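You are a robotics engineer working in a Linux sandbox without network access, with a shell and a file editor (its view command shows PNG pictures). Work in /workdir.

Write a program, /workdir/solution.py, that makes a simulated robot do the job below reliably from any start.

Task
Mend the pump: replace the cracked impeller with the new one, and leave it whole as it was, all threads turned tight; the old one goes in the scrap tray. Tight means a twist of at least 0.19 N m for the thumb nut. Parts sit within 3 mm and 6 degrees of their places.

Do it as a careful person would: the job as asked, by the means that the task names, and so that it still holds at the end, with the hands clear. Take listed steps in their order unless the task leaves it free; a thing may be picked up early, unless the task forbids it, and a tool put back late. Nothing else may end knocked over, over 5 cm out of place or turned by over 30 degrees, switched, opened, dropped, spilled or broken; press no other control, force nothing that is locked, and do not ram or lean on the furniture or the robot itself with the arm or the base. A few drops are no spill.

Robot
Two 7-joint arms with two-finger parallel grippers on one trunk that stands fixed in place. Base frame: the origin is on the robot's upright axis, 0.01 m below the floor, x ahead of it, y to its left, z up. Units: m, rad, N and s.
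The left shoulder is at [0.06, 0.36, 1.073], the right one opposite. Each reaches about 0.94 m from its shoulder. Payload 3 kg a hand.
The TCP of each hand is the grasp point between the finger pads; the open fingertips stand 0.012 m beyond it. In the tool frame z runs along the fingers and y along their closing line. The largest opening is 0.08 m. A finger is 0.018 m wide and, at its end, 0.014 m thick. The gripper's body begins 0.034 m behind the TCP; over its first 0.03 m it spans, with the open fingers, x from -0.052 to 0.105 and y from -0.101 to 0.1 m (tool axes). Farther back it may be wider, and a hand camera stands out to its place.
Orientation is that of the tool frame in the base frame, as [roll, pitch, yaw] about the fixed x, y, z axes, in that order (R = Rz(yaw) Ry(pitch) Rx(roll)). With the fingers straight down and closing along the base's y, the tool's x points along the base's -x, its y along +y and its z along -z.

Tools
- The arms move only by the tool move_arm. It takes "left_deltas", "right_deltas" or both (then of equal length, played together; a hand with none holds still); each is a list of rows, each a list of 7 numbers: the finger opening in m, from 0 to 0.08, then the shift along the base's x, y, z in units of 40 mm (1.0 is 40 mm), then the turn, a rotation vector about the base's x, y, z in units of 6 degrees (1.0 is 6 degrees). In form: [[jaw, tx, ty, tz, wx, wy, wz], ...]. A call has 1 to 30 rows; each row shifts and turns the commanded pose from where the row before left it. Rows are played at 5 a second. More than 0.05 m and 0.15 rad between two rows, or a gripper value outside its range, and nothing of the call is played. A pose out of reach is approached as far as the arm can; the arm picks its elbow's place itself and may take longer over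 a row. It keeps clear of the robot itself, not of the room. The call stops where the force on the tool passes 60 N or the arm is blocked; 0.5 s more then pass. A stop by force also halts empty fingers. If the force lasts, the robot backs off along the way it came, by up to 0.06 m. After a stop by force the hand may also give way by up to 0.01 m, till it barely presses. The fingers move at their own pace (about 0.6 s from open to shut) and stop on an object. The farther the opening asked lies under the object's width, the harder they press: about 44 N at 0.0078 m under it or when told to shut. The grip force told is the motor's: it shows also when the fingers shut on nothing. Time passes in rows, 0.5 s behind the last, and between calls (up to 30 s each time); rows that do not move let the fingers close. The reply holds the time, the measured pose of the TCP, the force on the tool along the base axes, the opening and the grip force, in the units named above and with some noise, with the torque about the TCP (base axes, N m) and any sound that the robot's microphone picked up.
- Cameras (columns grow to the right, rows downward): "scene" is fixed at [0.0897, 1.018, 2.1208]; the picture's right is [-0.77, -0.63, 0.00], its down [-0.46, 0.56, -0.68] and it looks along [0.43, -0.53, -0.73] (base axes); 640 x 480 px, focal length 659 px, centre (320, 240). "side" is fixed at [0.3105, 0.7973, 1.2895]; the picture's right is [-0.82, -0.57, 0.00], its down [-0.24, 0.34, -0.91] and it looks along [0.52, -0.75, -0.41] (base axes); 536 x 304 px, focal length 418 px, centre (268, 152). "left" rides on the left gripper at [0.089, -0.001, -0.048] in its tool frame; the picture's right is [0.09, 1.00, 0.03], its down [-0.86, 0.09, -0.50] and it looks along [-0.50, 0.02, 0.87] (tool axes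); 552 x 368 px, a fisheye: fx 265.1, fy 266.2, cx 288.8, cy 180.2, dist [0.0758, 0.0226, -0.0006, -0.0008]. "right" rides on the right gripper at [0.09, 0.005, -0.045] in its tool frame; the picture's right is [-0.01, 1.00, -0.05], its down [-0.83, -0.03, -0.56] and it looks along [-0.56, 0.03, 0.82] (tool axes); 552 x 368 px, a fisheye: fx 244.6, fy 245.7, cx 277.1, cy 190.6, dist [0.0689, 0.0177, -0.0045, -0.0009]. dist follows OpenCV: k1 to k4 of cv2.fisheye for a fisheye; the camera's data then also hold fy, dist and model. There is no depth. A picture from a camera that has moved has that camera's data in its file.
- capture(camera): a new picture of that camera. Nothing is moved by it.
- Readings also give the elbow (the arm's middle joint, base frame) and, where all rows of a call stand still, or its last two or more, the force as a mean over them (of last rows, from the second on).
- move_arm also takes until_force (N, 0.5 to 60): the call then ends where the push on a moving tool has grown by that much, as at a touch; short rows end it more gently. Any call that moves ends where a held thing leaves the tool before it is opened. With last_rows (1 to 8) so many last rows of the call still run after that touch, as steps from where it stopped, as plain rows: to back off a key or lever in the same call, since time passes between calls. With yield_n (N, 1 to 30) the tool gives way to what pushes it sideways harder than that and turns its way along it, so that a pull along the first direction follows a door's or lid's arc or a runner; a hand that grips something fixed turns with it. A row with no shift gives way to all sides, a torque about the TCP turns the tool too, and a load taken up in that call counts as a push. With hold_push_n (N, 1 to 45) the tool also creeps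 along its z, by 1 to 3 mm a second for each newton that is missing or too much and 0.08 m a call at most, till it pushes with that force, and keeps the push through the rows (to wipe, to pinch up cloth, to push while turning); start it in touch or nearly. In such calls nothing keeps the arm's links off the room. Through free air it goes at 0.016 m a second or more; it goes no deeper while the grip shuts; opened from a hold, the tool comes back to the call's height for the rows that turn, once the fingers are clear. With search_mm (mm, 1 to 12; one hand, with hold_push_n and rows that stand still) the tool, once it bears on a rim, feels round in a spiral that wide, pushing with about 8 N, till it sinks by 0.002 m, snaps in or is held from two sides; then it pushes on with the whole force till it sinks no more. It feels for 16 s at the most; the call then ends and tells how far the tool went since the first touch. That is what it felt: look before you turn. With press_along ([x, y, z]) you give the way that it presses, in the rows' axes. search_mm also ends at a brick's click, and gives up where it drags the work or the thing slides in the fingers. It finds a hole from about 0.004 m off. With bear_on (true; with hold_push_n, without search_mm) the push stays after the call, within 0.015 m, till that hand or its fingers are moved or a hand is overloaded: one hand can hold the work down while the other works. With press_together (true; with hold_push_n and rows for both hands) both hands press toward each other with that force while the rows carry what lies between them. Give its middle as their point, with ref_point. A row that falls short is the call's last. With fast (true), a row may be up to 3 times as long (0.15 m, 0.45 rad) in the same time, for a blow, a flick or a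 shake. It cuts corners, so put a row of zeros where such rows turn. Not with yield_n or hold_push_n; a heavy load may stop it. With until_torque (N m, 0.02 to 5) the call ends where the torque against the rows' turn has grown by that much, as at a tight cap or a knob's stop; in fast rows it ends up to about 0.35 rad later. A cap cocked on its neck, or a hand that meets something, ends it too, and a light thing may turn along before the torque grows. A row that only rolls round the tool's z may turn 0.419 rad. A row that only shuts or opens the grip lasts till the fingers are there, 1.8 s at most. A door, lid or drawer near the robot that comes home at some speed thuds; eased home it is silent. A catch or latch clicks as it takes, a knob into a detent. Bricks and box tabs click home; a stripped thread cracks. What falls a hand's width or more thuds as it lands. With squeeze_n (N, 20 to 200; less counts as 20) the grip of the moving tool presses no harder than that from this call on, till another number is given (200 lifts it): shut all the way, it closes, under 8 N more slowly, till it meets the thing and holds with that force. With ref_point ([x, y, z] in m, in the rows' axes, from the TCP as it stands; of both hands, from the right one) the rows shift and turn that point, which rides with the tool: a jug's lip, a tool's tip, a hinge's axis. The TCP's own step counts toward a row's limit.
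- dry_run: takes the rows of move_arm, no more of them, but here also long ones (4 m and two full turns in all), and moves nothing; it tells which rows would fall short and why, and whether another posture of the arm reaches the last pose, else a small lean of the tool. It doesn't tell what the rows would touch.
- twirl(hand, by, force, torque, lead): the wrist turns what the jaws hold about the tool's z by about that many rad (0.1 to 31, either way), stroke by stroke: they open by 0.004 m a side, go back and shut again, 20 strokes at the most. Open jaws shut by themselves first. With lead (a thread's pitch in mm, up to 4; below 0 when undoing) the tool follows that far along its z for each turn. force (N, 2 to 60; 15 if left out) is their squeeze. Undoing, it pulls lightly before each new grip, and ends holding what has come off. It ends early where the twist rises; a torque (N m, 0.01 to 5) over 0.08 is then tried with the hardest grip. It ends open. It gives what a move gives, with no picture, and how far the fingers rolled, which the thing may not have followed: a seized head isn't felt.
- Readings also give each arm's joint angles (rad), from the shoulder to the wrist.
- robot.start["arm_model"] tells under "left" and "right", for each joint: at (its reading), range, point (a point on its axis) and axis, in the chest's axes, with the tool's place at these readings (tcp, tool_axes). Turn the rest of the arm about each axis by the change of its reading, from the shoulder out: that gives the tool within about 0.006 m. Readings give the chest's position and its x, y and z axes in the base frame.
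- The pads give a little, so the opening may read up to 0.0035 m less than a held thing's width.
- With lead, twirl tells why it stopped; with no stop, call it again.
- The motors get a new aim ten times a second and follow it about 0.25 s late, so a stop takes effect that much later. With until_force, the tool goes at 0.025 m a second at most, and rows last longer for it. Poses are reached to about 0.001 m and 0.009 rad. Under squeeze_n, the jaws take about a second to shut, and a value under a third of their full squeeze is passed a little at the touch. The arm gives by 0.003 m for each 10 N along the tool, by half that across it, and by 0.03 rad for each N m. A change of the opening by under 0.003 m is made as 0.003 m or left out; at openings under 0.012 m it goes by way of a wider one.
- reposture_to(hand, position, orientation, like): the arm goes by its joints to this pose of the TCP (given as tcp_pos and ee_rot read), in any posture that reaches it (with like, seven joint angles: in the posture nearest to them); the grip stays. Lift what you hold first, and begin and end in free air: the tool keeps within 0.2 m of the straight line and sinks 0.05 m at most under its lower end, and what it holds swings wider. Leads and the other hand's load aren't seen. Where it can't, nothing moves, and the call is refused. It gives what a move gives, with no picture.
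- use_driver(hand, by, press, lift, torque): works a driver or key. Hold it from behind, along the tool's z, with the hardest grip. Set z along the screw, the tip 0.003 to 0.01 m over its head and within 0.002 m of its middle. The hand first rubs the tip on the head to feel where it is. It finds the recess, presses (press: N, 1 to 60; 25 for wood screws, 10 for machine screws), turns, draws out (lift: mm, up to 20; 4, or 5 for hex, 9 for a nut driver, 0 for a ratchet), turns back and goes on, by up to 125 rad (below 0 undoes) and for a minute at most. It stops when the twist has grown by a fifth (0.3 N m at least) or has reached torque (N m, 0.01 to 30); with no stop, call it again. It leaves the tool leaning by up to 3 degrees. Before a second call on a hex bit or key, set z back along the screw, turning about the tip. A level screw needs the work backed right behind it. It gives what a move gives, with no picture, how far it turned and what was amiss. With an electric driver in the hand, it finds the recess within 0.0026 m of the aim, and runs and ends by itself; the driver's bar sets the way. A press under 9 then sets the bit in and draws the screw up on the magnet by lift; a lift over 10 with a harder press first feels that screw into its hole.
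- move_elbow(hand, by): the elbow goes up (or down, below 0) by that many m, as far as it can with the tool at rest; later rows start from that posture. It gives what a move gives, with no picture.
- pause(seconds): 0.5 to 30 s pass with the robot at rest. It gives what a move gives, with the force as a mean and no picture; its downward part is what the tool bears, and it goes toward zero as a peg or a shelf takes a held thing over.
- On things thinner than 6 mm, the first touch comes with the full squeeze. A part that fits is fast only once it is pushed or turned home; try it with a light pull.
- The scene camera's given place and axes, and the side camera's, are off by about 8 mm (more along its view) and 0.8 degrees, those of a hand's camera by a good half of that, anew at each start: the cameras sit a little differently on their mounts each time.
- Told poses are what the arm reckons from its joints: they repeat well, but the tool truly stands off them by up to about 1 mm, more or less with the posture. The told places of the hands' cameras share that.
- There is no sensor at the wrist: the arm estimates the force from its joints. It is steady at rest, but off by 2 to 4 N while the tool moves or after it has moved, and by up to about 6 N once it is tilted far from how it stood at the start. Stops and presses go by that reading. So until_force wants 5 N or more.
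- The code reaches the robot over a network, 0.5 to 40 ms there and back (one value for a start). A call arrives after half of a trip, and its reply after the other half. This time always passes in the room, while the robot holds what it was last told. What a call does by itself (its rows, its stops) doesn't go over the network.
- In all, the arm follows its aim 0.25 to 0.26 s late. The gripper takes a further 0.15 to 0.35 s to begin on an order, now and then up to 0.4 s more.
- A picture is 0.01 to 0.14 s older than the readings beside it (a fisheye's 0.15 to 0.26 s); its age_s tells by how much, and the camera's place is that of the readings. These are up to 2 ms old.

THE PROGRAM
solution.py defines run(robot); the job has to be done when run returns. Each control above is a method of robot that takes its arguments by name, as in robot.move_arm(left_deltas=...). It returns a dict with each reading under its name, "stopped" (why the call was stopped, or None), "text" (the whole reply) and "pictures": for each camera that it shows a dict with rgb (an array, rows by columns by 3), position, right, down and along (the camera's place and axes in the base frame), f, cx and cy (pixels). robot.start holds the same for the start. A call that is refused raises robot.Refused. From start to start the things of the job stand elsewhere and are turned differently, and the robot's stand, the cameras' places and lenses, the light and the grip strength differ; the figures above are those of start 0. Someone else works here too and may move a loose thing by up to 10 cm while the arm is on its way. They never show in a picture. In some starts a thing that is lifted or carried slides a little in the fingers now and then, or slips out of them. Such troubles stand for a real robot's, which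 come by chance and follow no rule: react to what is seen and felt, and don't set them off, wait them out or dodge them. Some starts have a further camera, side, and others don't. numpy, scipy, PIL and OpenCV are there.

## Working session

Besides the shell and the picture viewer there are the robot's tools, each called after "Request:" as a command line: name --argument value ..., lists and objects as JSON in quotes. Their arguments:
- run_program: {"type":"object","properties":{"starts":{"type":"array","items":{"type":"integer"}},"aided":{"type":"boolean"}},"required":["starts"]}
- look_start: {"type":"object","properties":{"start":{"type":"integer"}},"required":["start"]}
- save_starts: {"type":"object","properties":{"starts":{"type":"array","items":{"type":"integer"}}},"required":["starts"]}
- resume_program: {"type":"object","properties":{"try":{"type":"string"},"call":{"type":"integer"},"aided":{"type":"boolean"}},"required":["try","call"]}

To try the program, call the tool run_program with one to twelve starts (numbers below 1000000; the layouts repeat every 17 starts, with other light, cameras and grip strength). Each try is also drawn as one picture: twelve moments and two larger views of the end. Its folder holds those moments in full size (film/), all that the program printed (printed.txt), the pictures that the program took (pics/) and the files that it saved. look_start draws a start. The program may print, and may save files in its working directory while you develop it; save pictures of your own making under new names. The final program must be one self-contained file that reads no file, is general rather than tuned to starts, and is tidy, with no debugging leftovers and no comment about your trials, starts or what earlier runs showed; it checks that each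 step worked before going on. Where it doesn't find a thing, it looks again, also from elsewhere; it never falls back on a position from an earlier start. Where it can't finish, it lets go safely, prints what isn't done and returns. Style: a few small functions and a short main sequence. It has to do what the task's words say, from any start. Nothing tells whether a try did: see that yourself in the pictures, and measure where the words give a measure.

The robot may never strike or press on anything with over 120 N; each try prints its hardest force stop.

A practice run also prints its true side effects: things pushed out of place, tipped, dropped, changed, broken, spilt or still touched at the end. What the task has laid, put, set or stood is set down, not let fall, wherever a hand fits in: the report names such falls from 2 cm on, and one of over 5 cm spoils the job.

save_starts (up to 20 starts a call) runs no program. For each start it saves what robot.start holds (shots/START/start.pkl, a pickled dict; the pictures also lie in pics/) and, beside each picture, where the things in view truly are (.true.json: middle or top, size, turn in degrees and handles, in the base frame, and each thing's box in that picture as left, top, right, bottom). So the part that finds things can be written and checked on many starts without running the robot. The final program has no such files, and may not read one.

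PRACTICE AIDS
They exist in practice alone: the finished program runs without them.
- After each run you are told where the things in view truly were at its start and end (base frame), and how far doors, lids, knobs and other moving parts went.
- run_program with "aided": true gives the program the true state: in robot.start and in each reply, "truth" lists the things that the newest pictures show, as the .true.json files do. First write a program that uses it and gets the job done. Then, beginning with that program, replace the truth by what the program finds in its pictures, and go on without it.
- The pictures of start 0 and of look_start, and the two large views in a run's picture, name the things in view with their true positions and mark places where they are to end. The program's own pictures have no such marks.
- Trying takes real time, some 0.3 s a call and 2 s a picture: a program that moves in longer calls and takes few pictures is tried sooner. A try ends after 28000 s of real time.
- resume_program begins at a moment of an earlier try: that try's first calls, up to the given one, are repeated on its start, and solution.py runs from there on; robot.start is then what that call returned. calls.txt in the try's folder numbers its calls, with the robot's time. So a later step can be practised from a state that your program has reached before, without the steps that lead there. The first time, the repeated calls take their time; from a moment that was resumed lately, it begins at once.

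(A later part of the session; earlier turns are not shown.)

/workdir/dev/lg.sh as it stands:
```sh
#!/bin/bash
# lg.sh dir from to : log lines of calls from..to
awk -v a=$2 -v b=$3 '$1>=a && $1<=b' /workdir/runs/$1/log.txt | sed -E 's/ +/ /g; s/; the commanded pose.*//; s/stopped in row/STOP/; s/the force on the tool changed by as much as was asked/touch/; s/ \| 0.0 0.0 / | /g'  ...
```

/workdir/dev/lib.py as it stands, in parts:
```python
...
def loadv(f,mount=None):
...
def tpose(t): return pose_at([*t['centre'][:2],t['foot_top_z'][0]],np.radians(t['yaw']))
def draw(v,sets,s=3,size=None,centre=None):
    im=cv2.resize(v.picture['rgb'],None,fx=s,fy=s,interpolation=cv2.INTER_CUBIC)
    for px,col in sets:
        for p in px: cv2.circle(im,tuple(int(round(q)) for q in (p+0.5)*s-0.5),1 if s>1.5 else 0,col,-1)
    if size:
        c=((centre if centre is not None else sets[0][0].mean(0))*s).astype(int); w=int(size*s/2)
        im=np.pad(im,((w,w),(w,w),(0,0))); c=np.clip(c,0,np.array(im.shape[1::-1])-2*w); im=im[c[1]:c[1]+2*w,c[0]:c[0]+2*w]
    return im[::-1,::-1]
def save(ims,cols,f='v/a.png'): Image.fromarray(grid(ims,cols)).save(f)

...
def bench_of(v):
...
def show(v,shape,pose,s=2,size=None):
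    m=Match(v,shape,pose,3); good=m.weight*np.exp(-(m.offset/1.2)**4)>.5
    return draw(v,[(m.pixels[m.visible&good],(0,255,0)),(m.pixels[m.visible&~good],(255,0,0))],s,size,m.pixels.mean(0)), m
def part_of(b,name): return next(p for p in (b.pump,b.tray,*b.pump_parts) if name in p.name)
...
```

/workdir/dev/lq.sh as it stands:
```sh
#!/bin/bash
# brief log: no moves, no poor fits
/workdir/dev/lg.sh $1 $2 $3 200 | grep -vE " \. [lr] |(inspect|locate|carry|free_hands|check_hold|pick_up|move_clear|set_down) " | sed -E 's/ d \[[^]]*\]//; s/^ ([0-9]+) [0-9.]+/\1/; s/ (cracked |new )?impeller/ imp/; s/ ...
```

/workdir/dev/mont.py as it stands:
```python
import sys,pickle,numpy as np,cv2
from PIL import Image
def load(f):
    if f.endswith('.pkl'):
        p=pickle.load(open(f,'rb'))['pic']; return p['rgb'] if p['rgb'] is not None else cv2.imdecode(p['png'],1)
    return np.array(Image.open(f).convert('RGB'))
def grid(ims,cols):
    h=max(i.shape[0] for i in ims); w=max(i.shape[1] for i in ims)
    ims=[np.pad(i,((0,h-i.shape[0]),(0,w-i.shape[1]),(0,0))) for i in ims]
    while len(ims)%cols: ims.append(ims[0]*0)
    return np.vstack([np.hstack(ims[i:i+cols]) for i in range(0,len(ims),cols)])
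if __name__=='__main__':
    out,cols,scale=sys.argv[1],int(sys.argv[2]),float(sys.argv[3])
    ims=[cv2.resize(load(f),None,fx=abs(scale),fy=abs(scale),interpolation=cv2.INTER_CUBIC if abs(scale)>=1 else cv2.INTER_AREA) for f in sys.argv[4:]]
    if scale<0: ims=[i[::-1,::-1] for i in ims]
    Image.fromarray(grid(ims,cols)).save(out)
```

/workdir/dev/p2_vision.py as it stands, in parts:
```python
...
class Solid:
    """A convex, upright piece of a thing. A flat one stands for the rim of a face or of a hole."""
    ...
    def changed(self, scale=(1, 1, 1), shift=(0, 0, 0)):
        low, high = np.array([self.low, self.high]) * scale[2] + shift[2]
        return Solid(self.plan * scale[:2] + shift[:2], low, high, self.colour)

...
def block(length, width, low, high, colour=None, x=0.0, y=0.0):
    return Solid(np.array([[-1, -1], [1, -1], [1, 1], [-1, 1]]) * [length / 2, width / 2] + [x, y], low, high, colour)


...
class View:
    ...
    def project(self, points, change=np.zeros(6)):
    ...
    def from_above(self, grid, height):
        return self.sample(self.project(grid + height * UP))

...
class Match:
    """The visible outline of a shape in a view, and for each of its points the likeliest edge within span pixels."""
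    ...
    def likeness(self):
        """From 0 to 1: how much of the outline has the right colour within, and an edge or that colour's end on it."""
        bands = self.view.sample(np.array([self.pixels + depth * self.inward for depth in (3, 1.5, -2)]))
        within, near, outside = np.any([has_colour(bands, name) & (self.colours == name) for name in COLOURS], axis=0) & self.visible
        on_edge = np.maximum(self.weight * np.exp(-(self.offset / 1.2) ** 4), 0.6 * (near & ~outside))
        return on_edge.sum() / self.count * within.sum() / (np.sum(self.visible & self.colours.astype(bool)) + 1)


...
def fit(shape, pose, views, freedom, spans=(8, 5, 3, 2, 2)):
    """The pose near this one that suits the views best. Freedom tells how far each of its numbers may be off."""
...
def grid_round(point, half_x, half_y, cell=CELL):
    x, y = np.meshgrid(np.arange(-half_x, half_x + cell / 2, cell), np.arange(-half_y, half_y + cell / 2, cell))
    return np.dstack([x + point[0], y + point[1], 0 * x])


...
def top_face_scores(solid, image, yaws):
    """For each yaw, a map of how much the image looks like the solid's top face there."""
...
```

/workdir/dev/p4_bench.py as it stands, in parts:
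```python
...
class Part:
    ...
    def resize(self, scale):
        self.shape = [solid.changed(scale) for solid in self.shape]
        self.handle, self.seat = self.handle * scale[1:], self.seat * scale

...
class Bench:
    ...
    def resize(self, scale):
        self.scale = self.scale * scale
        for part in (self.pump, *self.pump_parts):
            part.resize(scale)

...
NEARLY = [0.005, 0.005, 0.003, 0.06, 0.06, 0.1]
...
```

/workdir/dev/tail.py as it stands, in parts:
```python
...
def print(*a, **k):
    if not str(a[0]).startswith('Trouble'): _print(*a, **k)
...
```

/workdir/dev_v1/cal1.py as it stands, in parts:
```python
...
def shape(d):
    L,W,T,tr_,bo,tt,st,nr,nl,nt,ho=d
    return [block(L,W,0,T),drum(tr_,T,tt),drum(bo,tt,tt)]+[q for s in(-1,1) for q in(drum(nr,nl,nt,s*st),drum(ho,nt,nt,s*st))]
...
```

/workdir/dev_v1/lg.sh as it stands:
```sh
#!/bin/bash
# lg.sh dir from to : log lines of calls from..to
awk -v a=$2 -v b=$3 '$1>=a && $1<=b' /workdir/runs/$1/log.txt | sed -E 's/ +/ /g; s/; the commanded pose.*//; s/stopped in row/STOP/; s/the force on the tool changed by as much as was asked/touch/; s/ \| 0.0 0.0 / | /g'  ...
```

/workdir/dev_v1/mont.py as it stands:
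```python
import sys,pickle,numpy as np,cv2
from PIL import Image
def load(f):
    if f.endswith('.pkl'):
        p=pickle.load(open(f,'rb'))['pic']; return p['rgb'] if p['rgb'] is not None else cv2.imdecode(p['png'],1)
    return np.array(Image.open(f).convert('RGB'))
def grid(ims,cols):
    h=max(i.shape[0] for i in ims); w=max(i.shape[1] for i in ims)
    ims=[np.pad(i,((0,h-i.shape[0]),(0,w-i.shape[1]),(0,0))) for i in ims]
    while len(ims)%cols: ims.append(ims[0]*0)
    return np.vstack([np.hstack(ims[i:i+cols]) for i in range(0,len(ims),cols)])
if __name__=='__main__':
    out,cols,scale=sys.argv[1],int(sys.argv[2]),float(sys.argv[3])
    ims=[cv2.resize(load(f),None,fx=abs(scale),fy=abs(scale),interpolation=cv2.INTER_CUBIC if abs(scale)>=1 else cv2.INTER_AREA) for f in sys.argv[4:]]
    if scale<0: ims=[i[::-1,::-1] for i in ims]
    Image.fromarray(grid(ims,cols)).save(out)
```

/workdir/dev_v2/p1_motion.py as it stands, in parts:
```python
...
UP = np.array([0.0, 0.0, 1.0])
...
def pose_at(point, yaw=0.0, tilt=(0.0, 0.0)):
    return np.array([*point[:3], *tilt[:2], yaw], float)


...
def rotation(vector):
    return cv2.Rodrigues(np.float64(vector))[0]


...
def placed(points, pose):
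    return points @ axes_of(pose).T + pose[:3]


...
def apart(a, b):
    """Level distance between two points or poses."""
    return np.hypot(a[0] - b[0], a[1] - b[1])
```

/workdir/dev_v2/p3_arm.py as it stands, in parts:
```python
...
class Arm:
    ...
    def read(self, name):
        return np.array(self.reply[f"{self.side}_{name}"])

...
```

```bash
cd /workdir/dev && cat > st.py <<'E'
# st.py run_dir:view:part[:size] ... shows the fit started from the true pose (upright things)
from lib import *
NAME={'new':'new impeller','cracked':'cracked impeller','cover':'pump cover','nut':'thumb nut'}
def truth_near(d,n,who):
    for k in sorted(range(1,400),key=lambda k:abs(k-n)):
        f=f'{d}/v{k:03d}.pkl'
        if os.path.exists(f):
            T=[t for t in pickle.load(open(f,'rb'))['truth'] or [] if t['name']==NAME[who]]
            if T: return T[0]
if __name__=='__main__':
  ims=[]
  for a in sys.argv[1:]:
    d,n,who,*size=a.split(':'); d='/workdir/runs/'+d; size=int(size[0]) if size else 80
    v=loadv(f'{d}/v{int(n):03d}.pkl'); b=bench_of(v); part=part_of(b,who); p=tpose(truth_near(d,int(n),who))
    s=fit(part.shape,p,[v],NEARLY)
    im,m=show(v,part.shape,s.pose,250/size,size); ims.append(cv2.resize(im,(250,250))); ims.append(cv2.resize(draw(v,[],250/size,size,m.pixels.mean(0)),(250,250)))
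    e=np.sum(m.weight*np.exp(-(m.offset/1.2)**4))/m.count; print(a,'L %.2f edge %.2f'%(m.likeness(),e),(s.pose-p)[:3]*1e3)
  save(ims,min(4,len(ims)),'/workdir/v/a.png')
E
python st.py 021_start211:8:new:50 021_start211:16:new:50 021_start223:8:new:50 021_start223:11:new:80; cd ..; dev/lq.sh 021_start223 20 64 110 | grep -v "^[0-9]* fit" | head -30;  dev/lq.sh 021_start223 228 260 110
```

```text
021_start211:8:new:50 L 0.13 edge 0.13 [-2.0367  1.7224 -0.2175]
021_start211:16:new:50 L 0.21 edge 0.21 [-1.2523  0.1759  0.0275]
021_start223:8:new:50 L 0.56 edge 0.56 [-0.0697  0.473  -0.7566]
021_start223:11:new:80 L 0.23 edge 0.24 [-0.9145 -0.9538  0.2357]
22 sight_part imp (v8) ([859 279 814 | 165 46 30] 0.6056 29.64)
26 sight_part imp (v9 v10) ([791 267 875 | 6 21 2] 0.2473 -14.77)
30 sight_part imp (v11 v12) ([748 178 816 | 98 60 -19] 0.07966 -39.22)
32 sight_part imp (v13) ([865 332 799 | -13 21 -1] 0.323 3.315)
36 sight_part imp (v14 v15) ([803 250 889 | 85 -76 6] 0.1734 -20.77)
38 sight_part imp (v16) ([733 605 791 | -14 17 -0] 0.5298 9.711)
42 sight_part imp (v17 v18) ([743 222 867 | 17 2 1] 0.3412 8.039)
46 sight_part imp (v19 v20) ([654 153 776 | 1 -0 0] 0.4703 31.5)
48 sight_part imp (v21) ([839 241 810 | -37 140 27] 0.4611 13.85)
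52 sight_part imp (v22 v23) ([807 265 877 | -2 -20 0] 0.2329 -19.19)
54 sight_part imp (v24) ([886 226 789 | 11 5 -2] 0.364 9.154)
58 sight_part imp (v25 v26) ([792 267 899 | 139 77 60] 0.2305 -14.8)
60 sight_part imp (v27) ([874 399 790 | -9 34 2] 0.3497 7.358)
64 sight_part imp (v28 v29) ([806 256 877 | -18 -18 1] 0.2887 -2.693)
64 !! TROUBLE the imp can't be found
229 TRUE pump cover [800. 265. 912.] foot 0.893 yaw -118 tilt 0
229 fit (v64) [800 265 892 | -0 0 -118] L 0.79
229 best_landing left cover -> (0.08866 [574 259 805 | 0 -0 -27])
229 DROP row 5 of 18
230 !! TROUBLE the cover slipped out of the fingers
234 put_aside cover
236 TRUE pump cover [568. 295. 804.] foot 0.761 yaw -115 tilt 123
236 sight_pump (v65) ([799 264 867 | -117] 0.7734 115.5)
238 fit (v66) [573 261 804 | -0 -0 -117] L 0.02
240 sight_part cover (v66 v67) ([826 237 875 | -0 23 -92] 0.369 20.71)
242 fit (v68) [828 237 876 | 2 24 -89] L 0.02
244 sight_part cover (v68 v69) ([738 248 938 | -52 -70 -84] 0.05557 -34.89)
246 fit (v70) [800 265 862 | 0 2 -118] L 0.10
248 sight_part cover (v70 v71) ([757 244 942 | 32 83 -152] 0.04395 -48.65)
250 sight_part cover (v72) ([650 158 827 | 19 -153 -89] 0.3441 6.926)
252 fit (v73) [648 159 826 | 23 -149 -85] L 0.27
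254 sight_part cover (v73 v74) ([860 331 861 | -3 15 -158] 0.2153 -22.48)
256 sight_part cover (v75) ([627 136 828 | -13 103 -87] 0.307 1.153)
258 fit (v76) [628 134 828 | -13 103 -87] L 0.23
260 sight_part cover (v76 v77) ([798 177 888 | 0 23 179] 0.346 8.656)
```

View /workdir/v/a.png

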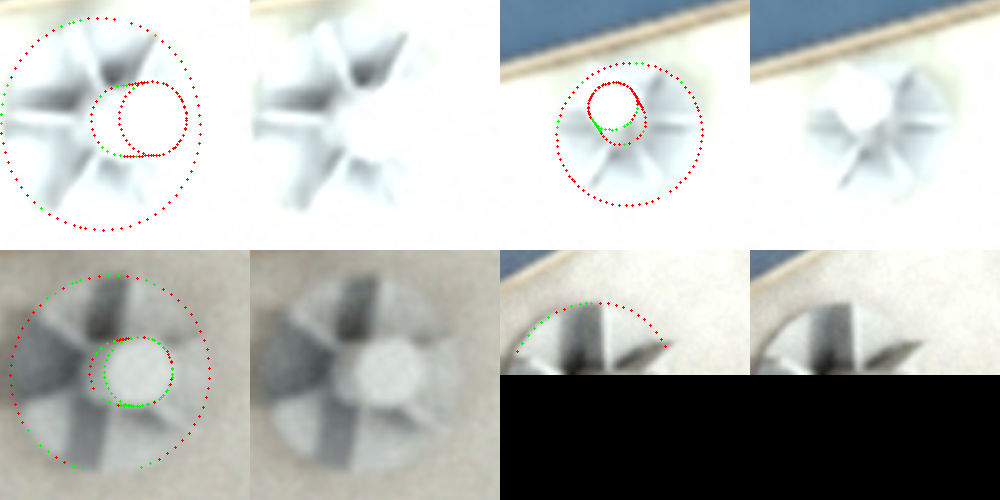

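```bash
cd /workdir/dev && cat > t12.py <<'E'
# vane models at true poses
from lib import *
import collections
def cases():
    C=[]
    for d in sorted(glob.glob('/workdir/runs/019*')+glob.glob('/workdir/runs/021*')):
        cnt=collections.Counter()
        for f in sorted(glob.glob(d+'/v*.pkl'))[7:70]:
            r=pickle.load(open(f,'rb'))
            for t in r['truth'] or []:
                if 'impeller' in t['name'] and t['tilt']<3 and r['mount'].any():
                    c=np.array(t['centre']); dz=r['pose'][2]-c[2]; pump=r['state']['parts'][0][1]
                    if r['state']['parts'][2][2] and apart(c,pump)<.01: continue
                    where='hand' if dz<.04 and r['state']['load']==t['name'] else None if r['state']['load'] else 'high' if dz>.22 else None if apart(c,r['pose'])>.02 else 'seat' if apart(c,pump)<.01 else 'close' if dz<.08 else 'near'
                    cnt[t['name'],where]+=1
                    if where and cnt[t['name'],where]<=1: C.append((f,t,where))
    return C
if not os.path.exists('c12.pkl'): pickle.dump(cases(),open('c12.pkl','wb'))
C=pickle.load(open('c12.pkl','rb'))
def vanes(l,w,lo,hi): return [Solid(placed(block(l,w,0,0).corners,pose_at(0*UP,a))[:,:2],lo,hi,None) for a in np.radians([0,60,120])]
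if __name__=='__main__':
    D=[]
    for f,t,where in C:
        if where in('near','close','seat'):
            v=loadv(f); b=bench_of(v); p=part_of(b,t['name']); D.append((v,b,p,fit(p.shape,tpose(t),[v],[.002,.002,.001]).pose))
    D=D[::3]; print(len(D))
    def score(*a):
        out=[]
        for v,b,p,pose in D:
            vs=[s.changed(b.scale) for s in vanes(*a)]; m=Match(v,vs+p.shape,pose,3); n=len(m.points)-len(Match(v,p.shape,pose,3).points)
            out.append(np.sum((m.weight*np.exp(-(m.offset/.8)**2))[:n])/m.visible[:n].sum())
        return round(np.mean(out),3)
    for h in (.015,.016,.0166,.017,.018): print(h,[score(.054,w,h,h) for w in (.0018,.0022,.0026,.003)],[score(.054,w,.0035,h) for w in (.0022,.0026)])
    print([score(l,.0024,.0166,.0166) for l in (.05,.052,.053,.054,.055,.056)])
E
OMP_NUM_THREADS=1 python t12.py | sed 's/np.float64//g'
```

```text
31
0.015 [(0.217), (0.196), (0.198), (0.209)] [(0.269), (0.245)]
0.016 [(0.184), (0.16), (0.154), (0.159)] [(0.233), (0.223)]
0.0166 [(0.171), (0.154), (0.145), (0.148)] [(0.224), (0.217)]
0.017 [(0.16), (0.15), (0.141), (0.144)] [(0.217), (0.219)]
0.018 [(0.153), (0.136), (0.125), (0.122)] [(0.214), (0.211)]
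[(0.151), (0.149), (0.153), (0.151), (0.144), (0.148)]
```

```bash
cd /workdir/dev && sed -i 's/for h in (.015,.016,.0166,.017,.018)/for h in (.010,.011,.012,.013,.0135,.014)/' t12.py && OMP_NUM_THREADS=1 python t12.py | sed 's/np.float64//g'; cat > t13.py <<'E'
from t12 import *
ims=[]
for f,t,where in [c for c in C if c[2]=='close'][:12:2]:
    v=loadv(f); b=bench_of(v); p=part_of(b,t['name']); pose=fit(p.shape,tpose(t),[v],[.002,.002,.001]).pose
    ims.append(cv2.resize(show(v,p.shape+[s.changed(b.scale) for s in vanes(.054,.0024,.013,.013)],pose,2.5,140)[0],(350,350)))
save(ims,3,'/workdir/v/a.png')
E
python t13.py
```

```text
31
0.01 [(0.225), (0.201), (0.188), (0.178)] [(0.289), (0.287)]
0.011 [(0.251), (0.23), (0.222), (0.22)] [(0.28), (0.293)]
0.012 [(0.369), (0.381), (0.375), (0.347)] [(0.318), (0.354)]
0.013 [(0.523), (0.577), (0.542), (0.43)] [(0.408), (0.39)]
0.0135 [(0.466), (0.507), (0.49), (0.413)] [(0.385), (0.344)]
0.014 [(0.349), (0.366), (0.37), (0.351)] [(0.331), (0.297)]
[(0.151), (0.149), (0.153), (0.151), (0.144), (0.148)]
```

View /workdir/v/a.png

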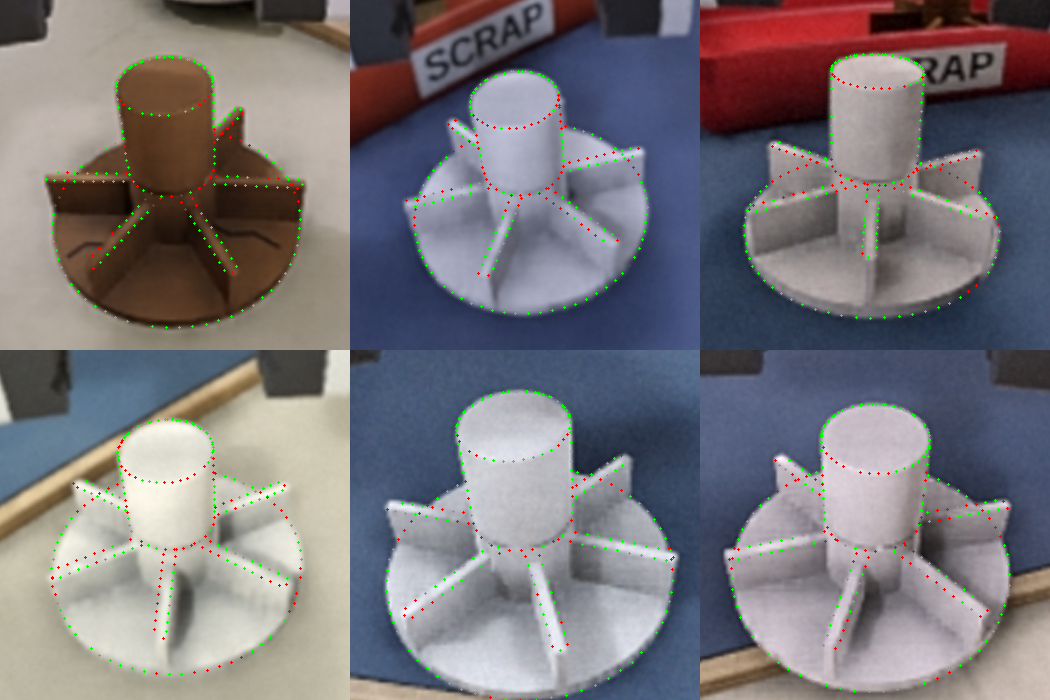

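```bash
cd /workdir/dev && cat > t14.py <<'E'
# rank of the true place among candidates for the new impeller in high views
from lib import *
import lib
from st import truth_near
def spokes(view,grid,level,R,soft):
    im=view.from_above(grid,level+.008)
    gx, gy = (cv2.Sobel(im, cv2.CV_32F, *o) for o in ((1, 0), (0, 1)))
    total = np.sum(gx * gx + gy * gy, axis=2) + soft
    f=np.sum(gx * gx - gy * gy, axis=2) / total, np.sum(2 * gx * gy, axis=2) / total
    z=grid_round([0,0],R,R)[...,:2]@[1,1j]; t=-(z/(abs(z)+1e-9))**2*(abs(z)>R*.4)*(abs(z)<R*.9); t/=abs(t).sum()
    return cv2.filter2D(f[0],-1,t.real)+cv2.filter2D(f[1],-1,t.imag)
def rank(s,g,c):
    s=s.copy()
    for k in range(60):
        i=np.unravel_index(s.argmax(),s.shape)
        if apart(g[i],c)<.008: return k
        s[np.linalg.norm(g-g[i],axis=2)<.02]=-1
    return 99
for d in '019_start109 019_start114 019_start117 021_start211 021_start223 021_start262 021_start291 021_start12 021_start20 017_start2 017_start7'.split():
    d='/workdir/runs/'+d; out=[]
    ns=[int(m[1]) for m in re.finditer(r'sight_part new impeller \(v(\d+)\)',open(d+'/log.txt').read())][:6]
    for n in ns:
        v=loadv(f'{d}/v{n:03d}.pkl'); b=bench_of(v); c=np.array(truth_near(d,n,'new')['centre'])
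        g=grid_round(b.board[:3] - [0.1, 0, 0], *(b.board_half + [0.18, 0.2])); lev=b.board[2]-.0033
        s0=next(top_face_scores(b.new.shape[0],v.from_above(g,lev+.0035),[0])); s1=spokes(v,g,lev,.028,.1)
        out.append('%d/%d/%d L%.2f'%(rank(s0,g,c),rank(s1,g,c),rank(s0*np.maximum(s1+.1,0),g,c),fit(b.new.shape,tpose(truth_near(d,n,'new')),[v],NEARLY).likeness))
    print(d[-12:],*out,sep='  ')
E
OMP_NUM_THREADS=1 python t14.py
```

```text
019_start109  0/99/0 L0.55
019_start114  0/99/0 L0.68
019_start117  0/99/3 L0.44
021_start211  99/99/99 L0.13  99/99/99 L0.17  99/99/18 L0.21  99/99/26 L0.17  12/99/10 L0.27  99/99/11 L0.39
021_start223  99/99/99 L0.56  99/99/99 L0.47  99/99/14 L0.53  99/99/99 L0.35  8/99/7 L0.48  17/99/8 L0.48
021_start262  0/99/0 L0.63  0/99/5 L0.33
021_start291  1/99/99 L0.67
/021_start12  1/99/0 L0.23  0/99/0 L0.41  0/99/0 L0.74
/021_start20  1/99/0 L0.20  0/99/1 L0.43
s/017_start2  1/99/99 L0.67
s/017_start7  99/99/15 L0.80  0/99/3 L0.79  0/99/0 L0.76
```

```bash
cd /workdir/dev && cat > t14.py <<'E'
# rank of the true place among candidates for the new impeller in high views
from lib import *
import lib
from st import truth_near
def setsoft(soft):
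    def edge_field(image):
        gx, gy = (np.atleast_3d(cv2.Sobel(image, cv2.CV_32F, *order)) for order in ((1, 0), (0, 1)))
        total = np.sum(gx * gx + gy * gy, axis=2) + (soft if image.ndim==3 else .1)
        return np.sum(gx * gx - gy * gy, axis=2) / total, np.sum(2 * gx * gy, axis=2) / total
    lib.edge_field=edge_field
def rank(s,g,c):
    s=s.copy()
    for k in range(30):
        i=np.unravel_index(s.argmax(),s.shape)
        if apart(g[i],c)<.01: return k
        s[np.linalg.norm(g-g[i],axis=2)<.02]=-1
    return 99
for d in '019_start109 019_start114 019_start117 021_start211 021_start223 021_start262 021_start291 021_start12 021_start20 017_start2 017_start7'.split():
    d='/workdir/runs/'+d; out=[]
    ns=[int(m[1]) for m in re.finditer(r'sight_part new impeller \(v(\d+)\)',open(d+'/log.txt').read())][:6]
    for n in ns:
        v=loadv(f'{d}/v{n:03d}.pkl'); b=bench_of(v); c=np.array(truth_near(d,n,'new')['centre'])
        g=grid_round(b.board[:3] - [0.1, 0, 0], *(b.board_half + [0.18, 0.2])); lev=b.board[2]-.0033
        r=[]
        for soft in (.1,.03,.01,.003):
            setsoft(soft); r.append(rank(next(top_face_scores(b.new.shape[0],v.from_above(g,lev+.0035),[0])),g,c))
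        out.append('/'.join(map(str,r)))
    print(d[-12:],*out,sep='  ')
E
OMP_NUM_THREADS=1 python t14.py
```

```text
019_start109  0/0/0/0
019_start114  0/1/1/1
019_start117  0/0/0/0
021_start211  99/99/99/99  16/9/2/1  99/4/2/1  99/99/99/99  12/3/1/1  99/4/1/1
021_start223  99/99/99/4  9/2/1/1  15/4/2/2  99/2/1/1  8/7/6/5  17/5/3/2
021_start262  0/0/0/0  0/0/0/0
021_start291  1/1/2/2
/021_start12  1/1/99/4  0/1/1/1  0/0/0/0
/021_start20  1/1/1/1  0/0/0/0
s/017_start2  1/1/1/1
s/017_start7  99/99/99/99  0/0/0/0  0/0/0/1
```

```bash
cd /workdir && dev/lg.sh 021_start20 76 200 150 | grep -vE "check_hold|comes_free|carry|free_hands|inspect|locate|close_on" | cut -c1-118 | awk 'NR<75'
```

```text
 76 218.3 . l 3 until_f=8 [805.7 153.4 928.6] F [0. 0.1 0.5] Tz -0.05 w 25.0 50.6 
 77 220.8 . l 10 [805.4 153.0 941.2] F [-2.7 -0.4 0.2] Tz -0.17 w 25.0 50.5 
 78 220.8 TRUE pump cover [771. 111. 917.] foot 0.897 yaw -130.0 tilt 0
 78 220.8 TRUE thumb nut [805. 153. 936.] foot 0.927 yaw -115.0 tilt 0
 78 220.8 fit (v15) [805.2 153.0 927.4 | -0.2 -0.0 -129.0] d [-0.2 0.0 0.1] L 0.78
 78 220.8 fit (v15) [805.4 153.0 927.5 | -0.6 -0.8 -129.0] d [0.0 0.1 0.1] L 0.76
 78 220.8 set_down left ([706.6 213.1 814.0 | -129.6] [766.6 263.1 814.0 | -129.6] [726.6 243.1 814.0 | -129.6] [686.6
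 78 220.8 best_landing left left nut -> (0.1812 [706.6 213.4 829.8 | -0.1 0.0 -39.7])
 78 220.8 DROP row 0 of 20
 79 225.9 . l 20 [706.8 213.7 854.3] F [ 0.4 -0.3 1.2] Tz 0.01 w 0.0 38.6 
 79 225.9 !! TROUBLE the left nut slipped out of the fingers
 80 227.1 . l 1 squeeze=200 [707.0 213.6 854.3] F [ 0.5 -0.2 1.1] Tz 0.02 w 8.0 0.2 
 81 228.0 . l 2 [706.2 213.4 874.6] F [-1.7 -0.9 -0.1] Tz -0.04 w 8.0 0.1 
 82 230.1 . l 8 [706.8 213.4 971.6] F [-2.2 1. 2.7] Tz -0.02 w 8.0 0.1 
 83 231.8 . r 6 [419.9 -479.7 1163.0] F [-0.4 -0.7 0.9] Tz -0.31 w 80.1 0.1 
 83 231.8 put_aside left nut
 84 234.9 . l 9 [770.2 112.5 981.6] F [-2.6 -0.3 1.8] Tz -0.04 w 79.9 0.0 
 85 234.9 TRUE thumb nut [806. 153. 917.] foot 0.908 yaw -117.0 tilt 0
 85 234.9 sight_pump (v16) ([770.9 111.5 897.0 | -130.2] 0.7699 132.5) cpu 0
 86 237.6 . l 9 [706.6 213.0 981.9] F [-1.3 -0.9 1.1] Tz -0.05 w 79.9 0.1 
 87 237.6 fit (v17) [706.3 212.9 840.5 | -0.1 -0.2 -39.4] d [-0.5 -0.5 0.0] L 0.00
 88 240.8 . l 13 [706.6 213.1 982.3] F [ 0.9 -0.5 1.3] Tz -0.06 w 79.9 0.0 
 89 240.8 sight_part left nut (v17 v18) ([806.5 151.8 908.3 | 0.6 0.3 -130.1] 0.7994 74.42) cpu 1
 90 244.4 . l 9 [806.3 151.9 981.8] F [-1.5 -0.6 -0.2] Tz -0.03 w 79.9 0.0 
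 91 244.4 fit (v19) [805.9 152.4 907.9 | 0.7 -0.1 -130.4] d [-0.6 0.6 -0.4] L 0.97
 92 247.6 . l 13 [806.8 151.9 981.5] F [0.2 0.4 0.8] Tz -0.09 w 79.9 0.2 
 93 247.6 sight_part left nut (v19 v20) ([805.4 152.9 908.7 | 0.8 0.9 4.1] 0.9293 91.88) cpu 1
 93 247.6 move_clear left nut left
 93 247.6 take_off left nut
 94 251.2 . l 6 [804.9 153.4 953.0] F [0.9 0.1 1.4] Tz -0.01 w 35.5 0.1 
 95 252.1 . l 2 until_f=18 [804.9 153.3 953.1] F [0.9 0. 1.4] Tz -0.01 w 35.5 0.1 
 96 256.0 . l 17 until_f=6 [805.0 152.7 922.7] F [-1.4 -2.3 2.7] Tz 0.01 w 35.5 0.0 
 96 256.0 lower left -> -4.197e-05
 97 256.9 . l 2 until_f=18 [805.0 152.7 922.8] F [-1.4 -2.2 2.7] Tz 0.01 w 35.5 0.0 
 98 258.0 . l 1 squeeze=200 [805.1 152.7 922.8] F [-0.3 -2.6 2.9] Tz 0.0 w 25.2 51.1 
 98 258.0 unscrew left left nut [805.4 152.9 922.7 | -130.2]
 99 260.2 . l 8 [805.5 152.7 922.8] F [ 2.9 -0.7 0.3] Tz -0.45 w 25.7 50.9 
 100 270.3 . l 30 squeeze=200 [804.7 152.0 923.2] F [-0.1 -3.1 1.4] Tz -0.03 w 25.2 50.7 
 101 271.4 . l 3 [804.9 152.1 924.6] F [-1.5 -1.7 -0.3] Tz -0.06 w 25.2 51.2 
 102 272.3 . l 2 [804.9 151.8 923.2] F [ 0.8 -0.8 1.9] Tz -0.08 w 25.2 50.6 
 103 282.4 . l 30 squeeze=200 [803.7 154.2 924.5] F [-9.5 3.7 6.5] Tz -0.07 w 25.7 51.1 
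 104 283.5 . l 3 [804.0 154.2 924.5] F [-8.3 4.3 3.2] Tz -0.1 w 25.7 51.5 
 105 284.4 . l 2 [803.9 154.2 924.5] F [-5.3 3.2 5.2] Tz -0.1 w 25.7 50.9 
 106 294.4 . l 30 squeeze=200 [803.0 154.1 924.6] F [-8.7 4.7 7.3] Tz 0.07 w 25.2 51.0 
 107 295.5 . l 3 [803.0 154.1 924.6] F [-6.8 3.9 4.1] Tz 0.11 w 25.2 50.7 
 108 296.4 . l 2 [803.1 154.1 924.6] F [-8. 4.2 7. ] Tz 0.11 w 25.2 50.8 
 109 306.4 . l 30 squeeze=200 [802.5 154.4 924.6] F [-7.4 3.1 5.4] Tz -0.04 w 25.3 51.3 
 110 307.5 . l 3 [802.6 154.4 924.6] F [-5.5 1.3 2.7] Tz -0.03 w 25.3 50.7 
 111 308.4 . l 2 [802.5 154.3 924.5] F [-3.6 1.3 5.6] Tz -0.04 w 25.3 51.5 
 112 318.8 . l 30 squeeze=200 [801.0 155.2 924.3] F [-9.5 5. 6.5] Tz -0.21 w 25.5 51.2 
 113 319.9 . l 3 [801.0 155.1 924.3] F [-6.1 3.9 1.2] Tz -0.2 w 25.5 50.6 
 114 320.8 . l 2 [801.0 155.0 924.3] F [-3.8 2.8 5. ] Tz -0.12 w 25.5 50.5 
 115 330.7 . l 30 squeeze=200 [800.4 155.0 924.0] F [-8.1 4.7 5.2] Tz -0.07 w 25.2 50.9 
 116 331.8 . l 3 [800.5 154.9 924.1] F [-5.7 3.8 0.8] Tz -0.07 w 25.2 51.5 
 117 332.7 . l 2 [800.4 154.9 924.0] F [-3.7 2.8 3.9] Tz -0.06 w 25.2 50.6 
 118 342.5 . l 30 squeeze=200 [799.7 154.9 924.2] F [-10.9 5. 3.4] Tz -0.09 w 25.3 50.8 
 119 343.6 . l 3 [799.8 154.9 924.2] F [-7.7 2.9 -0.5] Tz -0.09 w 25.3 50.7 
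 120 344.6 . l 2 [799.7 154.9 924.2] F [-6.2 3.2 1.8] Tz -0.08 w 25.3 51.0 
 121 354.2 . l 30 squeeze=200 [799.2 155.2 924.1] F [-5.6 4. 2.4] Tz -0.13 w 25.2 51.2 
 122 355.3 . l 3 [799.7 155.1 925.1] F [-2. 3. -0.8] Tz -0.1 w 25.2 51.1 
 123 356.2 . l 2 [799.5 155.0 924.3] F [-3.7 3.9 3.9] Tz -0.13 w 25.2 50.2 
 124 366.1 . l 30 squeeze=200 [798.7 155.6 924.2] F [-4.5 4. 3.9] Tz 0.02 w 25.2 51.1 
 125 367.2 . l 3 [798.6 155.5 924.4] F [-2.4 3.5 -0.7] Tz 0.02 w 25.2 51.0 
 126 368.2 . l 2 [798.7 155.5 924.2] F [-3.4 3.8 3.4] Tz 0.04 w 25.2 51.0 
 127 377.7 . l 30 squeeze=200 [797.7 156.0 924.0] F [-6.8 3.3 5. ] Tz -0.06 w 25.7 50.9 
 128 378.8 . l 3 [797.8 155.9 924.1] F [-4.8 3.4 0.5] Tz -0.05 w 25.7 50.9 
 129 379.7 . l 2 [797.8 155.9 924.0] F [-6.4 3.9 5. ] Tz -0.06 w 25.7 51.3 
 130 389.6 . l 30 squeeze=200 [797.2 156.7 924.2] F [-6.4 4.5 4.8] Tz 0.01 w 25.2 50.9 
 131 390.7 . l 3 [797.4 156.6 924.3] F [-6.5 4. 1.5] Tz 0.01 w 25.2 50.7 
 132 391.6 . l 2 [797.3 156.6 924.2] F [-4.1 3.1 4.9] Tz 0.03 w 25.2 50.8 
 133 402.1 . l 30 squeeze=200 [796.5 156.8 924.3] F [-6.9 3. 4.6] Tz -0.11 w 25.7 51.5 
 134 403.3 . l 3 [796.8 156.8 924.3] F [-7.1 3.8 2.2] Tz -0.13 w 25.7 50.7 
 135 404.2 . l 2 [796.7 156.8 924.3] F [-4.2 2.5 4.1] Tz -0.12 w 25.7 51.1 
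 136 415.0 . l 30 squeeze=200 [796.3 157.3 924.3] F [-6.2 3. 6.2] Tz -0.05 w 25.2 50.9 
```

```bash
cd /workdir && cat > dev/pull.py <<'E'
import sys,glob,re,numpy as np
R=[]
for d in sorted(glob.glob('/workdir/runs/%s_start*'%sys.argv[1])):
    L=open(d+'/log.txt').read().split('\n'); mv=[]
    for l in L:
        m=re.search(r' \. [lr] (\d+) (.*?)\[(.*?)\] F \[(.*?)\]',l)
        if m: mv.append((int(m[1]),float(m[3].split()[2]),float(m[4].split()[2]),int(l.split()[0])))
        if 'unscrew' in l: mid=float(re.search(r'\[(.*?)\|',l)[1].split()[2])+.13; F0=mv[-1][2]
        if 'comes_free' in l and '->' in l:
            i=max(k for k,x in enumerate(mv) if x[0]==30); a,b=mv[i],mv[i+1]; c=mv[i+2] if len(mv)>i+2 else None
            R.append((d.split('start')[1]+':%d'%b[3],'True' in l,a[1]-mid,b[1]-mid,a[2]-F0,b[2]-F0,c and (round(c[1]-mid,1),round(c[2]-F0,1))))
for free in (True,False):
    A=np.array([r[2:6] for r in R if r[1]==free]); print(free,len(A))
    for n,x in (('z0',A[:,0]),('z1',A[:,1]),('dz',A[:,1]-A[:,0]),('F1',A[:,3]),('dF',A[:,3]-A[:,2])): print('  ',n,np.percentile(x,[0,2,10,50,90,98,100]).round(1))
print([(r[0],*np.round(r[2:6],1).tolist(),r[6]) for r in R if not r[1] and (r[6] or r[3]>1.3)])
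E
python dev/pull.py 019
```

```text
True 24
   z0 [-0.6 -0.6 -0.5 -0.1  0.3  0.6  0.8]
   z1 [2.  2.  2.2 2.7 3.2 3.5 3.5]
   dz [1.8 1.9 2.1 3.  3.5 3.6 3.6]
   F1 [-4.2 -3.8 -3.2 -2.  -0.4  0.7  1.1]
   dF [-4.1 -3.4 -2.3 -1.  -0.3  1.1  2. ]
False 163
   z0 [-1.  -0.8 -0.6 -0.   0.5  0.9  2.2]
   z1 [-1.  -0.8 -0.5 -0.   0.6  1.6  2.5]
   dz [0.  0.  0.  0.  0.1 0.3 1.7]
   F1 [-11.7 -10.4  -9.7  -7.   -4.1  -2.7  -1.1]
   dF [-8.4 -7.9 -7.7 -6.7 -4.5 -3.1  0. ]
[('101:68', 1.7, 1.7, 2.6, -2.7, None), ('101:74', 0.7, 2.4, -1.1, -1.1, None), ('113:55', 0.9, 2.5, 0.8, -2.1, None), ('114:106', 2.2, 2.2, -1.7, -9.3, None)]
```

```bash
cd /workdir && dev/lq.sh 021_start20 137 305 120 | grep -vE "comes_free|close_on|^[0-9]* fit .* L 0.[012]" | awk 'NR<22 || /TRUE|TROUBLE|unscrew|take_off/' | cut -c1-150; dev/lg.sh 021_start20 184 190 140;  dev/lg.sh 021_start20 255 264 220
```

```text
137 !! TROUBLE the nut doesn't come off
141 put_aside nut
143 TRUE drain pump [806. 102. 865.] foot 0.813 yaw -86 tilt 0
143 TRUE pump cover [800. 101. 917.] foot 0.897 yaw -85 tilt 0
143 TRUE nut [797. 155. 917.] foot 0.908 yaw -130 tilt 0
143 TRUE nut [805. 47. 911.] foot 0.903 yaw -85 tilt 0
143 sight_pump (v21) ([800 100 897 | -87] 0.5076 71.62)
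145 TRUE imp [800. 101. 894.] foot 0.875 yaw -86 tilt 0
145 sight_pump (v22) ([800 101 897 | -90] 0.3422 14.55)
147 sight_pump (v23) ([800 99 897 | -86] 0.5279 80.69)
149 sight_pump (v24) ([800 100 897 | -90] 0.3308 10.59)
151 sight_pump (v25) ([800 100 897 | -90] 0.3392 13.52)
153 sight_pump (v26) ([801 99 897 | -86] 0.5552 89.81)
155 sight_pump (v27) ([800 100 897 | -86] 0.4938 67.04)
157 fit (v28) [799 100 897 | -85] L 0.60
159 fit (v29) [796 153 907 | -0 0 -85] L 0.97
161 sight_part nut (v29 v30) ([796 154 908 | 0 -0 -85] 0.8921 86.45)
161 take_off nut
164 lower left -> 5.803e-05
166 unscrew left nut [796 154 922 | -85]
172 TRUE nut [797. 155. 935.] foot 0.927 yaw 155 tilt 0
174 TRUE nut [697. 213. 848.] foot 0.84 yaw -161 tilt 0
180 TRUE nut [697. 213. 822.] foot 0.813 yaw -161 tilt 0
180 TRUE nut [805. 47. 911.] foot 0.903 yaw -86 tilt 0
182 take_off nut
190 !! TROUBLE the fingers don't get round the nut
198 take_off nut
206 !! TROUBLE the fingers don't get round the nut
214 take_off nut
222 !! TROUBLE the fingers don't get round the nut
230 take_off nut
238 !! TROUBLE the fingers don't get round the nut
246 take_off nut
260 unscrew left nut [804 46 922 | -85]
262 !! TROUBLE a move was refused (row 1 steps farther than a row can; nothing moved)
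268 TRUE pump cover [798. 100. 917.] foot 0.897 yaw -86 tilt 0
268 TRUE nut [802. 47. 911.] foot 0.903 yaw -53 tilt 0
270 take_off nut
280 unscrew left nut [801 46 922 | -86]
304 TRUE drain pump [800. 101. 865.] foot 0.813 yaw -90 tilt 0
304 TRUE pump cover [795. 101. 917.] foot 0.897 yaw -89 tilt 0
304 TRUE nut [795. 47. 936.] foot 0.928 yaw 134 tilt 0
304 TRUE imp [795. 101. 894.] foot 0.875 yaw -89 tilt 0
305 !! TROUBLE the nut slipped out of the fingers
 184 509.0 . l 3 until_f=18 [799.0 48.7 952.1] F [-1. -1. 1.6] Tz -0.03 w 35.9 0.1 left hand out of reach, approached as far as the arm can:
 185 509.8 . l 2 [800.3 49.2 951.8] F [ 0.2 -1.6 0.6] Tz -0.05 w 35.9 0.0 left hand out of reach, approached as far as the arm can: row 1 (r
 186 510.5 . l 2 [799.8 48.8 952.7] F [-0.9 -1.6 0.4] Tz -0.05 w 35.9 0.0 left hand out of reach, approached as far as the arm can: row 1 (r
 187 511.2 . l 2 [799.9 48.7 952.6] F [-0.8 -1.5 0.4] Tz -0.06 w 35.9 0.0 left hand out of reach, approached as far as the arm can: row 1 (r
 188 511.9 . l 2 [798.9 48.5 952.9] F [-0.6 -1.1 0.7] Tz -0.02 w 35.9 0.1 left hand out of reach, approached as far as the arm can: row 1 (r
 189 515.0 . l 17 until_f=6 [799.4 48.2 932.2] F [-1.2 3.1 2.9] Tz 0.03 w 35.9 0.1 STOP 13 (left hand): touch
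 190 516.2 . l 6 until_f=6 [799.7 48.1 932.2] F [-1.8 2.9 2.7] Tz -0.02 w 35.9 0.1 STOP 4 (left hand): touch
 190 516.2 lower left -> 0.009458
 190 516.2 !! TROUBLE the fingers don't get round the right nut
 190 516.2 free_hands 
 255 614.7 . l 2 until_f=18 [803.0 48.2 922.6] F [-0.4 -2.5 -1.2] Tz -0.06 w 35.9 0.0 
 256 615.5 . l 2 [803.0 48.2 922.7] F [-0.4 -2.6 -1.1] Tz -0.06 w 35.9 0.0 left hand out of reach, approached as far as the arm can: row 1 (row 1: the arm is stretched; short by 0.004 m and 0.017 rad)
 257 616.5 . l 2 [801.9 47.6 922.8] F [-0.8 0.5 0.2] Tz -0.02 w 35.9 0.1 
 258 617.2 . l 2 [801.8 47.6 922.8] F [-0.8 0.5 0.3] Tz -0.01 w 35.9 0.1 left hand out of reach, approached as far as the arm can: row 1 (row 1: the arm is stretched; short by 0.004 m and 0.0 rad)
 259 618.3 . l 2 [801.8 47.6 922.8] F [-0.8 0.5 0.3] Tz -0.02 w 35.9 0.0 
 260 619.4 . l 1 squeeze=200 [801.7 46.8 921.7] F [ 2.5 -2.4 2.3] Tz -0.1 w 25.5 50.5 
 260 619.4 unscrew left right nut [804.5 46.7 922.7 | -85.5]
 261 621.1 . l 8 [801.8 46.7 921.8] F [-2.3 -0.7 3.3] Tz 0.04 w 25.5 51.3 left hand out of reach, approached as far as the arm can: row 6 (row 6: the arm is stretched; short by 0.003 m and 0.122 rad)
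 262 621.1 !! TROUBLE a move was refused (row 1 steps farther than a row can; nothing moved)
 262 621.1 free_hands 
 263 622.3 . l 1 squeeze=200 [802.1 47.3 922.2] F [-1.8 -0.7 3.1] Tz -0.03 w 33.5 0.1 
 264 623.3 . l 2 [795.6 50.0 942.4] F [-0.9 0.9 0.7] Tz -0.06 w 33.5 0.1 
```

```bash
cd /workdir && dev/lq.sh 021_start12 183 222 120 | grep -vE "comes_free|close_on"; cd dev; cat > sa.py <<'E'
# sa.py run_dir:view[:size[:x:y]] ... raw crops round the TCP axis
from lib import *
ims=[]
for a in sys.argv[1:]:
    d,n,*r=a.split(':'); v=loadv(f'/workdir/runs/{d}/v{int(n):03d}.pkl'); size=int(r[0]) if r else 200; depth=float(r[1])/1e3 if len(r)>1 else .06
    ims.append(cv2.resize(draw(v,[],330/size,size,v.project(placed(-depth*UP,v.d['hand']))),(330,330)))
save(ims,min(3,len(ims)),'/workdir/v/a.png')
E
```

```text
184 TRUE imp [662. 271. 916.] foot 0.897 yaw -59 tilt 0
184 fit (v38) [661 271 897 | 0 0 -58] L 0.69
184 best_landing left imp -> (1.006 [804 103 852 | 0 -1 -4])
184 DROP row 3 of 17
185 !! TROUBLE the imp slipped out of the fingers
189 scrap imp
191 sight_tray v39 ([809 85 810 | -4] 0.8859 2663)
193 TRUE imp [647. 271. 890.] foot 0.847 yaw 172 tilt 128
193 sight_pump (v40) ([662 271 893 | -58] 0.9023 156)
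195 fit (v41) [807 103 842 | 0 -0 -94] L 0.00
197 sight_part imp (v41 v42) ([662 271 872 | -58] 0 -27.15)
199 fit (v43) [662 271 871 | 0 -1 -58] L 0.12
201 sight_part imp (v43 v44) ([658 257 846 | 137 54 -41] 0.1437 -28.61)
203 sight_part imp (v45) ([657 259 900 | -95 -85 -2] 0.7717 70.75)
205 fit (v46) [657 260 900 | -94 -85 -2] L 0.75
207 sight_part imp (v46 v47) ([656 260 901 | -94 -85 -2] 0.7364 141.4)
207 best_landing left imp -> (100 None)
207 best_landing right imp -> (100 None)
207 best_grasp left imp -> [655 262 912 | -35 -30 -48]
207 best_grasp left imp -> [655 262 912 | -35 -30 -48]
209 fit (v46 v47 v48) [657 260 901 | -94 -85 -1] L 0.57
209 !! TROUBLE the imp has moved
213 scrap imp
215 sight_tray v49 ([810 85 810 | -4] 0.8996 2691)
217 sight_pump (v50) ([662 271 893 | -58] 0.9087 157.7)
219 fit (v51) [657 260 901 | -94 -85 -1] L 0.73
219 best_landing left imp -> (100 None)
219 best_landing right imp -> (100 None)
219 best_grasp left imp -> [655 262 911 | -36 -30 -48]
219 best_grasp left imp -> [655 262 911 | -36 -30 -48]
221 fit (v51 v52) [657 260 901 | -94 -85 -0] L 0.46
221 !! TROUBLE the imp has moved
```

```bash
cd /workdir/dev; python sa.py 021_start12:43:160 021_start12:48:260:40 021_start12:44:160; cd ..; dev/lg.sh 021_start12 296 306 140 | head -24; dev/lq.sh 021_start291 183 275 120 | grep -E "TRUE|TROUBLE|best_grasp|lower|sight_part" | uniq; dev/lg.sh 021_start291 219 222 200
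```

```text
 296 728.5 fit (v75 v76 v77) [613.8 106.6 809.9 | -0.1 -0.2 -1.3] d [-0.0 -0.2 -0.4] L 0.77
 296 728.5 close_on left new impeller [613.7 106.6 844.9 | 28.9]
 297 729.5 . l 2 until_f=18 [613.7 106.6 874.4] F [ 2.1 -1.1 -0.3] Tz -0.06 w 35.5 0.1 
 298 733.4 . l 17 until_f=6 [613.9 107.2 844.9] F [ 0.7 -0.4 0.5] Tz 0.03 w 35.5 0.0 
 298 733.4 lower left -> -9.449e-06
 299 734.3 . l 2 until_f=18 [613.9 107.2 845.0] F [ 0.7 -0.4 0.4] Tz 0.03 w 35.5 0.0 
 300 735.4 . l 1 squeeze=200 [613.9 107.2 845.0] F [ 0.7 -0.3 0.5] Tz 0.02 w 18.3 40.6 
 301 737.1 . l 6 [613.4 106.5 869.7] F [ 0.8 0.7 -1.6] Tz -0.12 w 18.3 41.1 
 301 737.1 check_hold left
 302 737.1 TRUE new impeller [613. 106. 854.] foot 0.836 yaw 151.0 tilt 0
 302 737.1 fit (v78) [613.4 106.2 835.3 | -0.2 0.2 -1.8] d [0.1 0.3 0.7] L 0.62
 302 737.1 fit (v78) [613.1 106.0 835.4 | -0.8 1.0 -1.2] d [-0.2 0.1 0.8] L 0.67
 302 737.1 insert new impeller
 302 737.1 carry left [661.9 271.1 966.0 | 0.2 0.2 31.2]
 303 741.0 . l 16 [661.8 270.6 965.7] F [ 1.8 0.5 -0.1] Tz 0.17 w 18.3 41.4 
 303 741.0 check_hold left
 304 741.0 TRUE new impeller [662. 271. 949.] foot 0.93 yaw 151.0 tilt 0
 304 741.0 fit (v79) [661.3 270.4 930.7 | 0.0 0.4 0.5] d [-0.5 -0.1 -0.5] L 0.73
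 304 741.0 fit (v79) [661.2 270.4 930.1 | -0.7 1.5 1.0] d [-0.5 -0.0 -1.2] L 0.83
 304 741.0 fit (v79) [661.3 270.4 930.1 | -0.5 1.7 1.1] d [-0.5 -0.0 2.8] L 0.80
 304 741.0 fit (v79) [661.9 270.9 893.4 | -58.7] d [-0.1 -0.0 0.0] L 0.78
 305 742.8 . l 5 until_f=18 [662.9 271.7 958.6] F [4.6 0.5 1.4] Tz -0.08 w 18.3 41.3 STOP 3 (left hand): touch
 305 742.8 !! TROUBLE the left arm doesn't reach its goal
 305 742.8 free_hands 
183 TRUE imp [798. 263. 890.] foot 0.872 yaw -115 tilt 0
184 !! TROUBLE the imp slipped out of the fingers
190 TRUE imp [908. 136. 806.] foot 0.788 yaw -48 tilt 0
196 sight_part imp (v40 v41) ([906 136 790 | -0 -1 0] 0.7357 126.4)
200 sight_part imp (v42 v43) ([908 135 788 | -0 -1 -1] 0.739 126)
200 best_grasp left imp -> [908 135 821 | 23 -42 -151]
209 lower left -> 0.02574
209 !! TROUBLE the fingers don't get round the imp
215 TRUE drain pump [802. 262. 837.] foot 0.788 yaw -116 tilt 0
219 best_grasp left imp -> [908 136 820 | 23 -41 -150]
220 !! TROUBLE the left arm was stopped on its way
230 best_grasp left imp -> [908 136 821 | 23 -41 -150]
239 lower left -> 0.02264
239 !! TROUBLE the fingers don't get round the imp
249 best_grasp left imp -> [908 136 820 | 23 -41 -150]
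255 lower left -> 0.02754
255 !! TROUBLE the fingers don't get round the imp
261 TRUE drain pump [800. 262. 837.] foot 0.788 yaw -117 tilt 0
265 best_grasp left imp -> [908 136 820 | 24 -41 -149]
270 lower left -> 0.003245
 219 550.2 fit (v47) [908.2 136.3 787.2 | -0.0 -0.4 -0.4] d [0.6 0.9 0.1] L 0.70
 219 550.2 best_landing left cracked impeller -> (4.628 [870.9 65.5 835.6 | -8.9 -26.6 -18.4])
 219 550.2 best_landing right cracked impeller -> (10.93 [860.6 55.8 835.0 | 10.4 -50.9 11.6])
 219 550.2 best_grasp left cracked impeller -> [908.2 136.3 820.6 | 23.7 -41.7 -150.4]
 219 550.2 pick_up left cracked impeller
 219 550.2 best_grasp left cracked impeller -> [908.2 136.3 820.6 | 23.7 -41.7 -150.4]
 220 559.7 . l 27 [887.6 125.4 849.2] F [ 0.2 -3. 0.9] Tz 0.44 w 32.7 0.0 stops so far: 1, the hardest at 60 N / STOP 27 (left hand): the force on the tool passed its limit at 60 N (the readings are f
 220 559.7 !! TROUBLE the left arm was stopped on its way
 220 559.7 free_hands 
 221 560.8 . l 1 squeeze=200 [887.8 125.8 849.5] F [-0.1 -2.6 0. ] Tz 0.34 w 40.9 0.1 stops so far: 1, the hardest at 60 N
 222 561.7 . l 2 [874.6 118.3 864.1] F [-0.3 -0.6 2.3] Tz 0.1 w 40.9 0.0 stops so far: 1, the hardest at 60 N
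```

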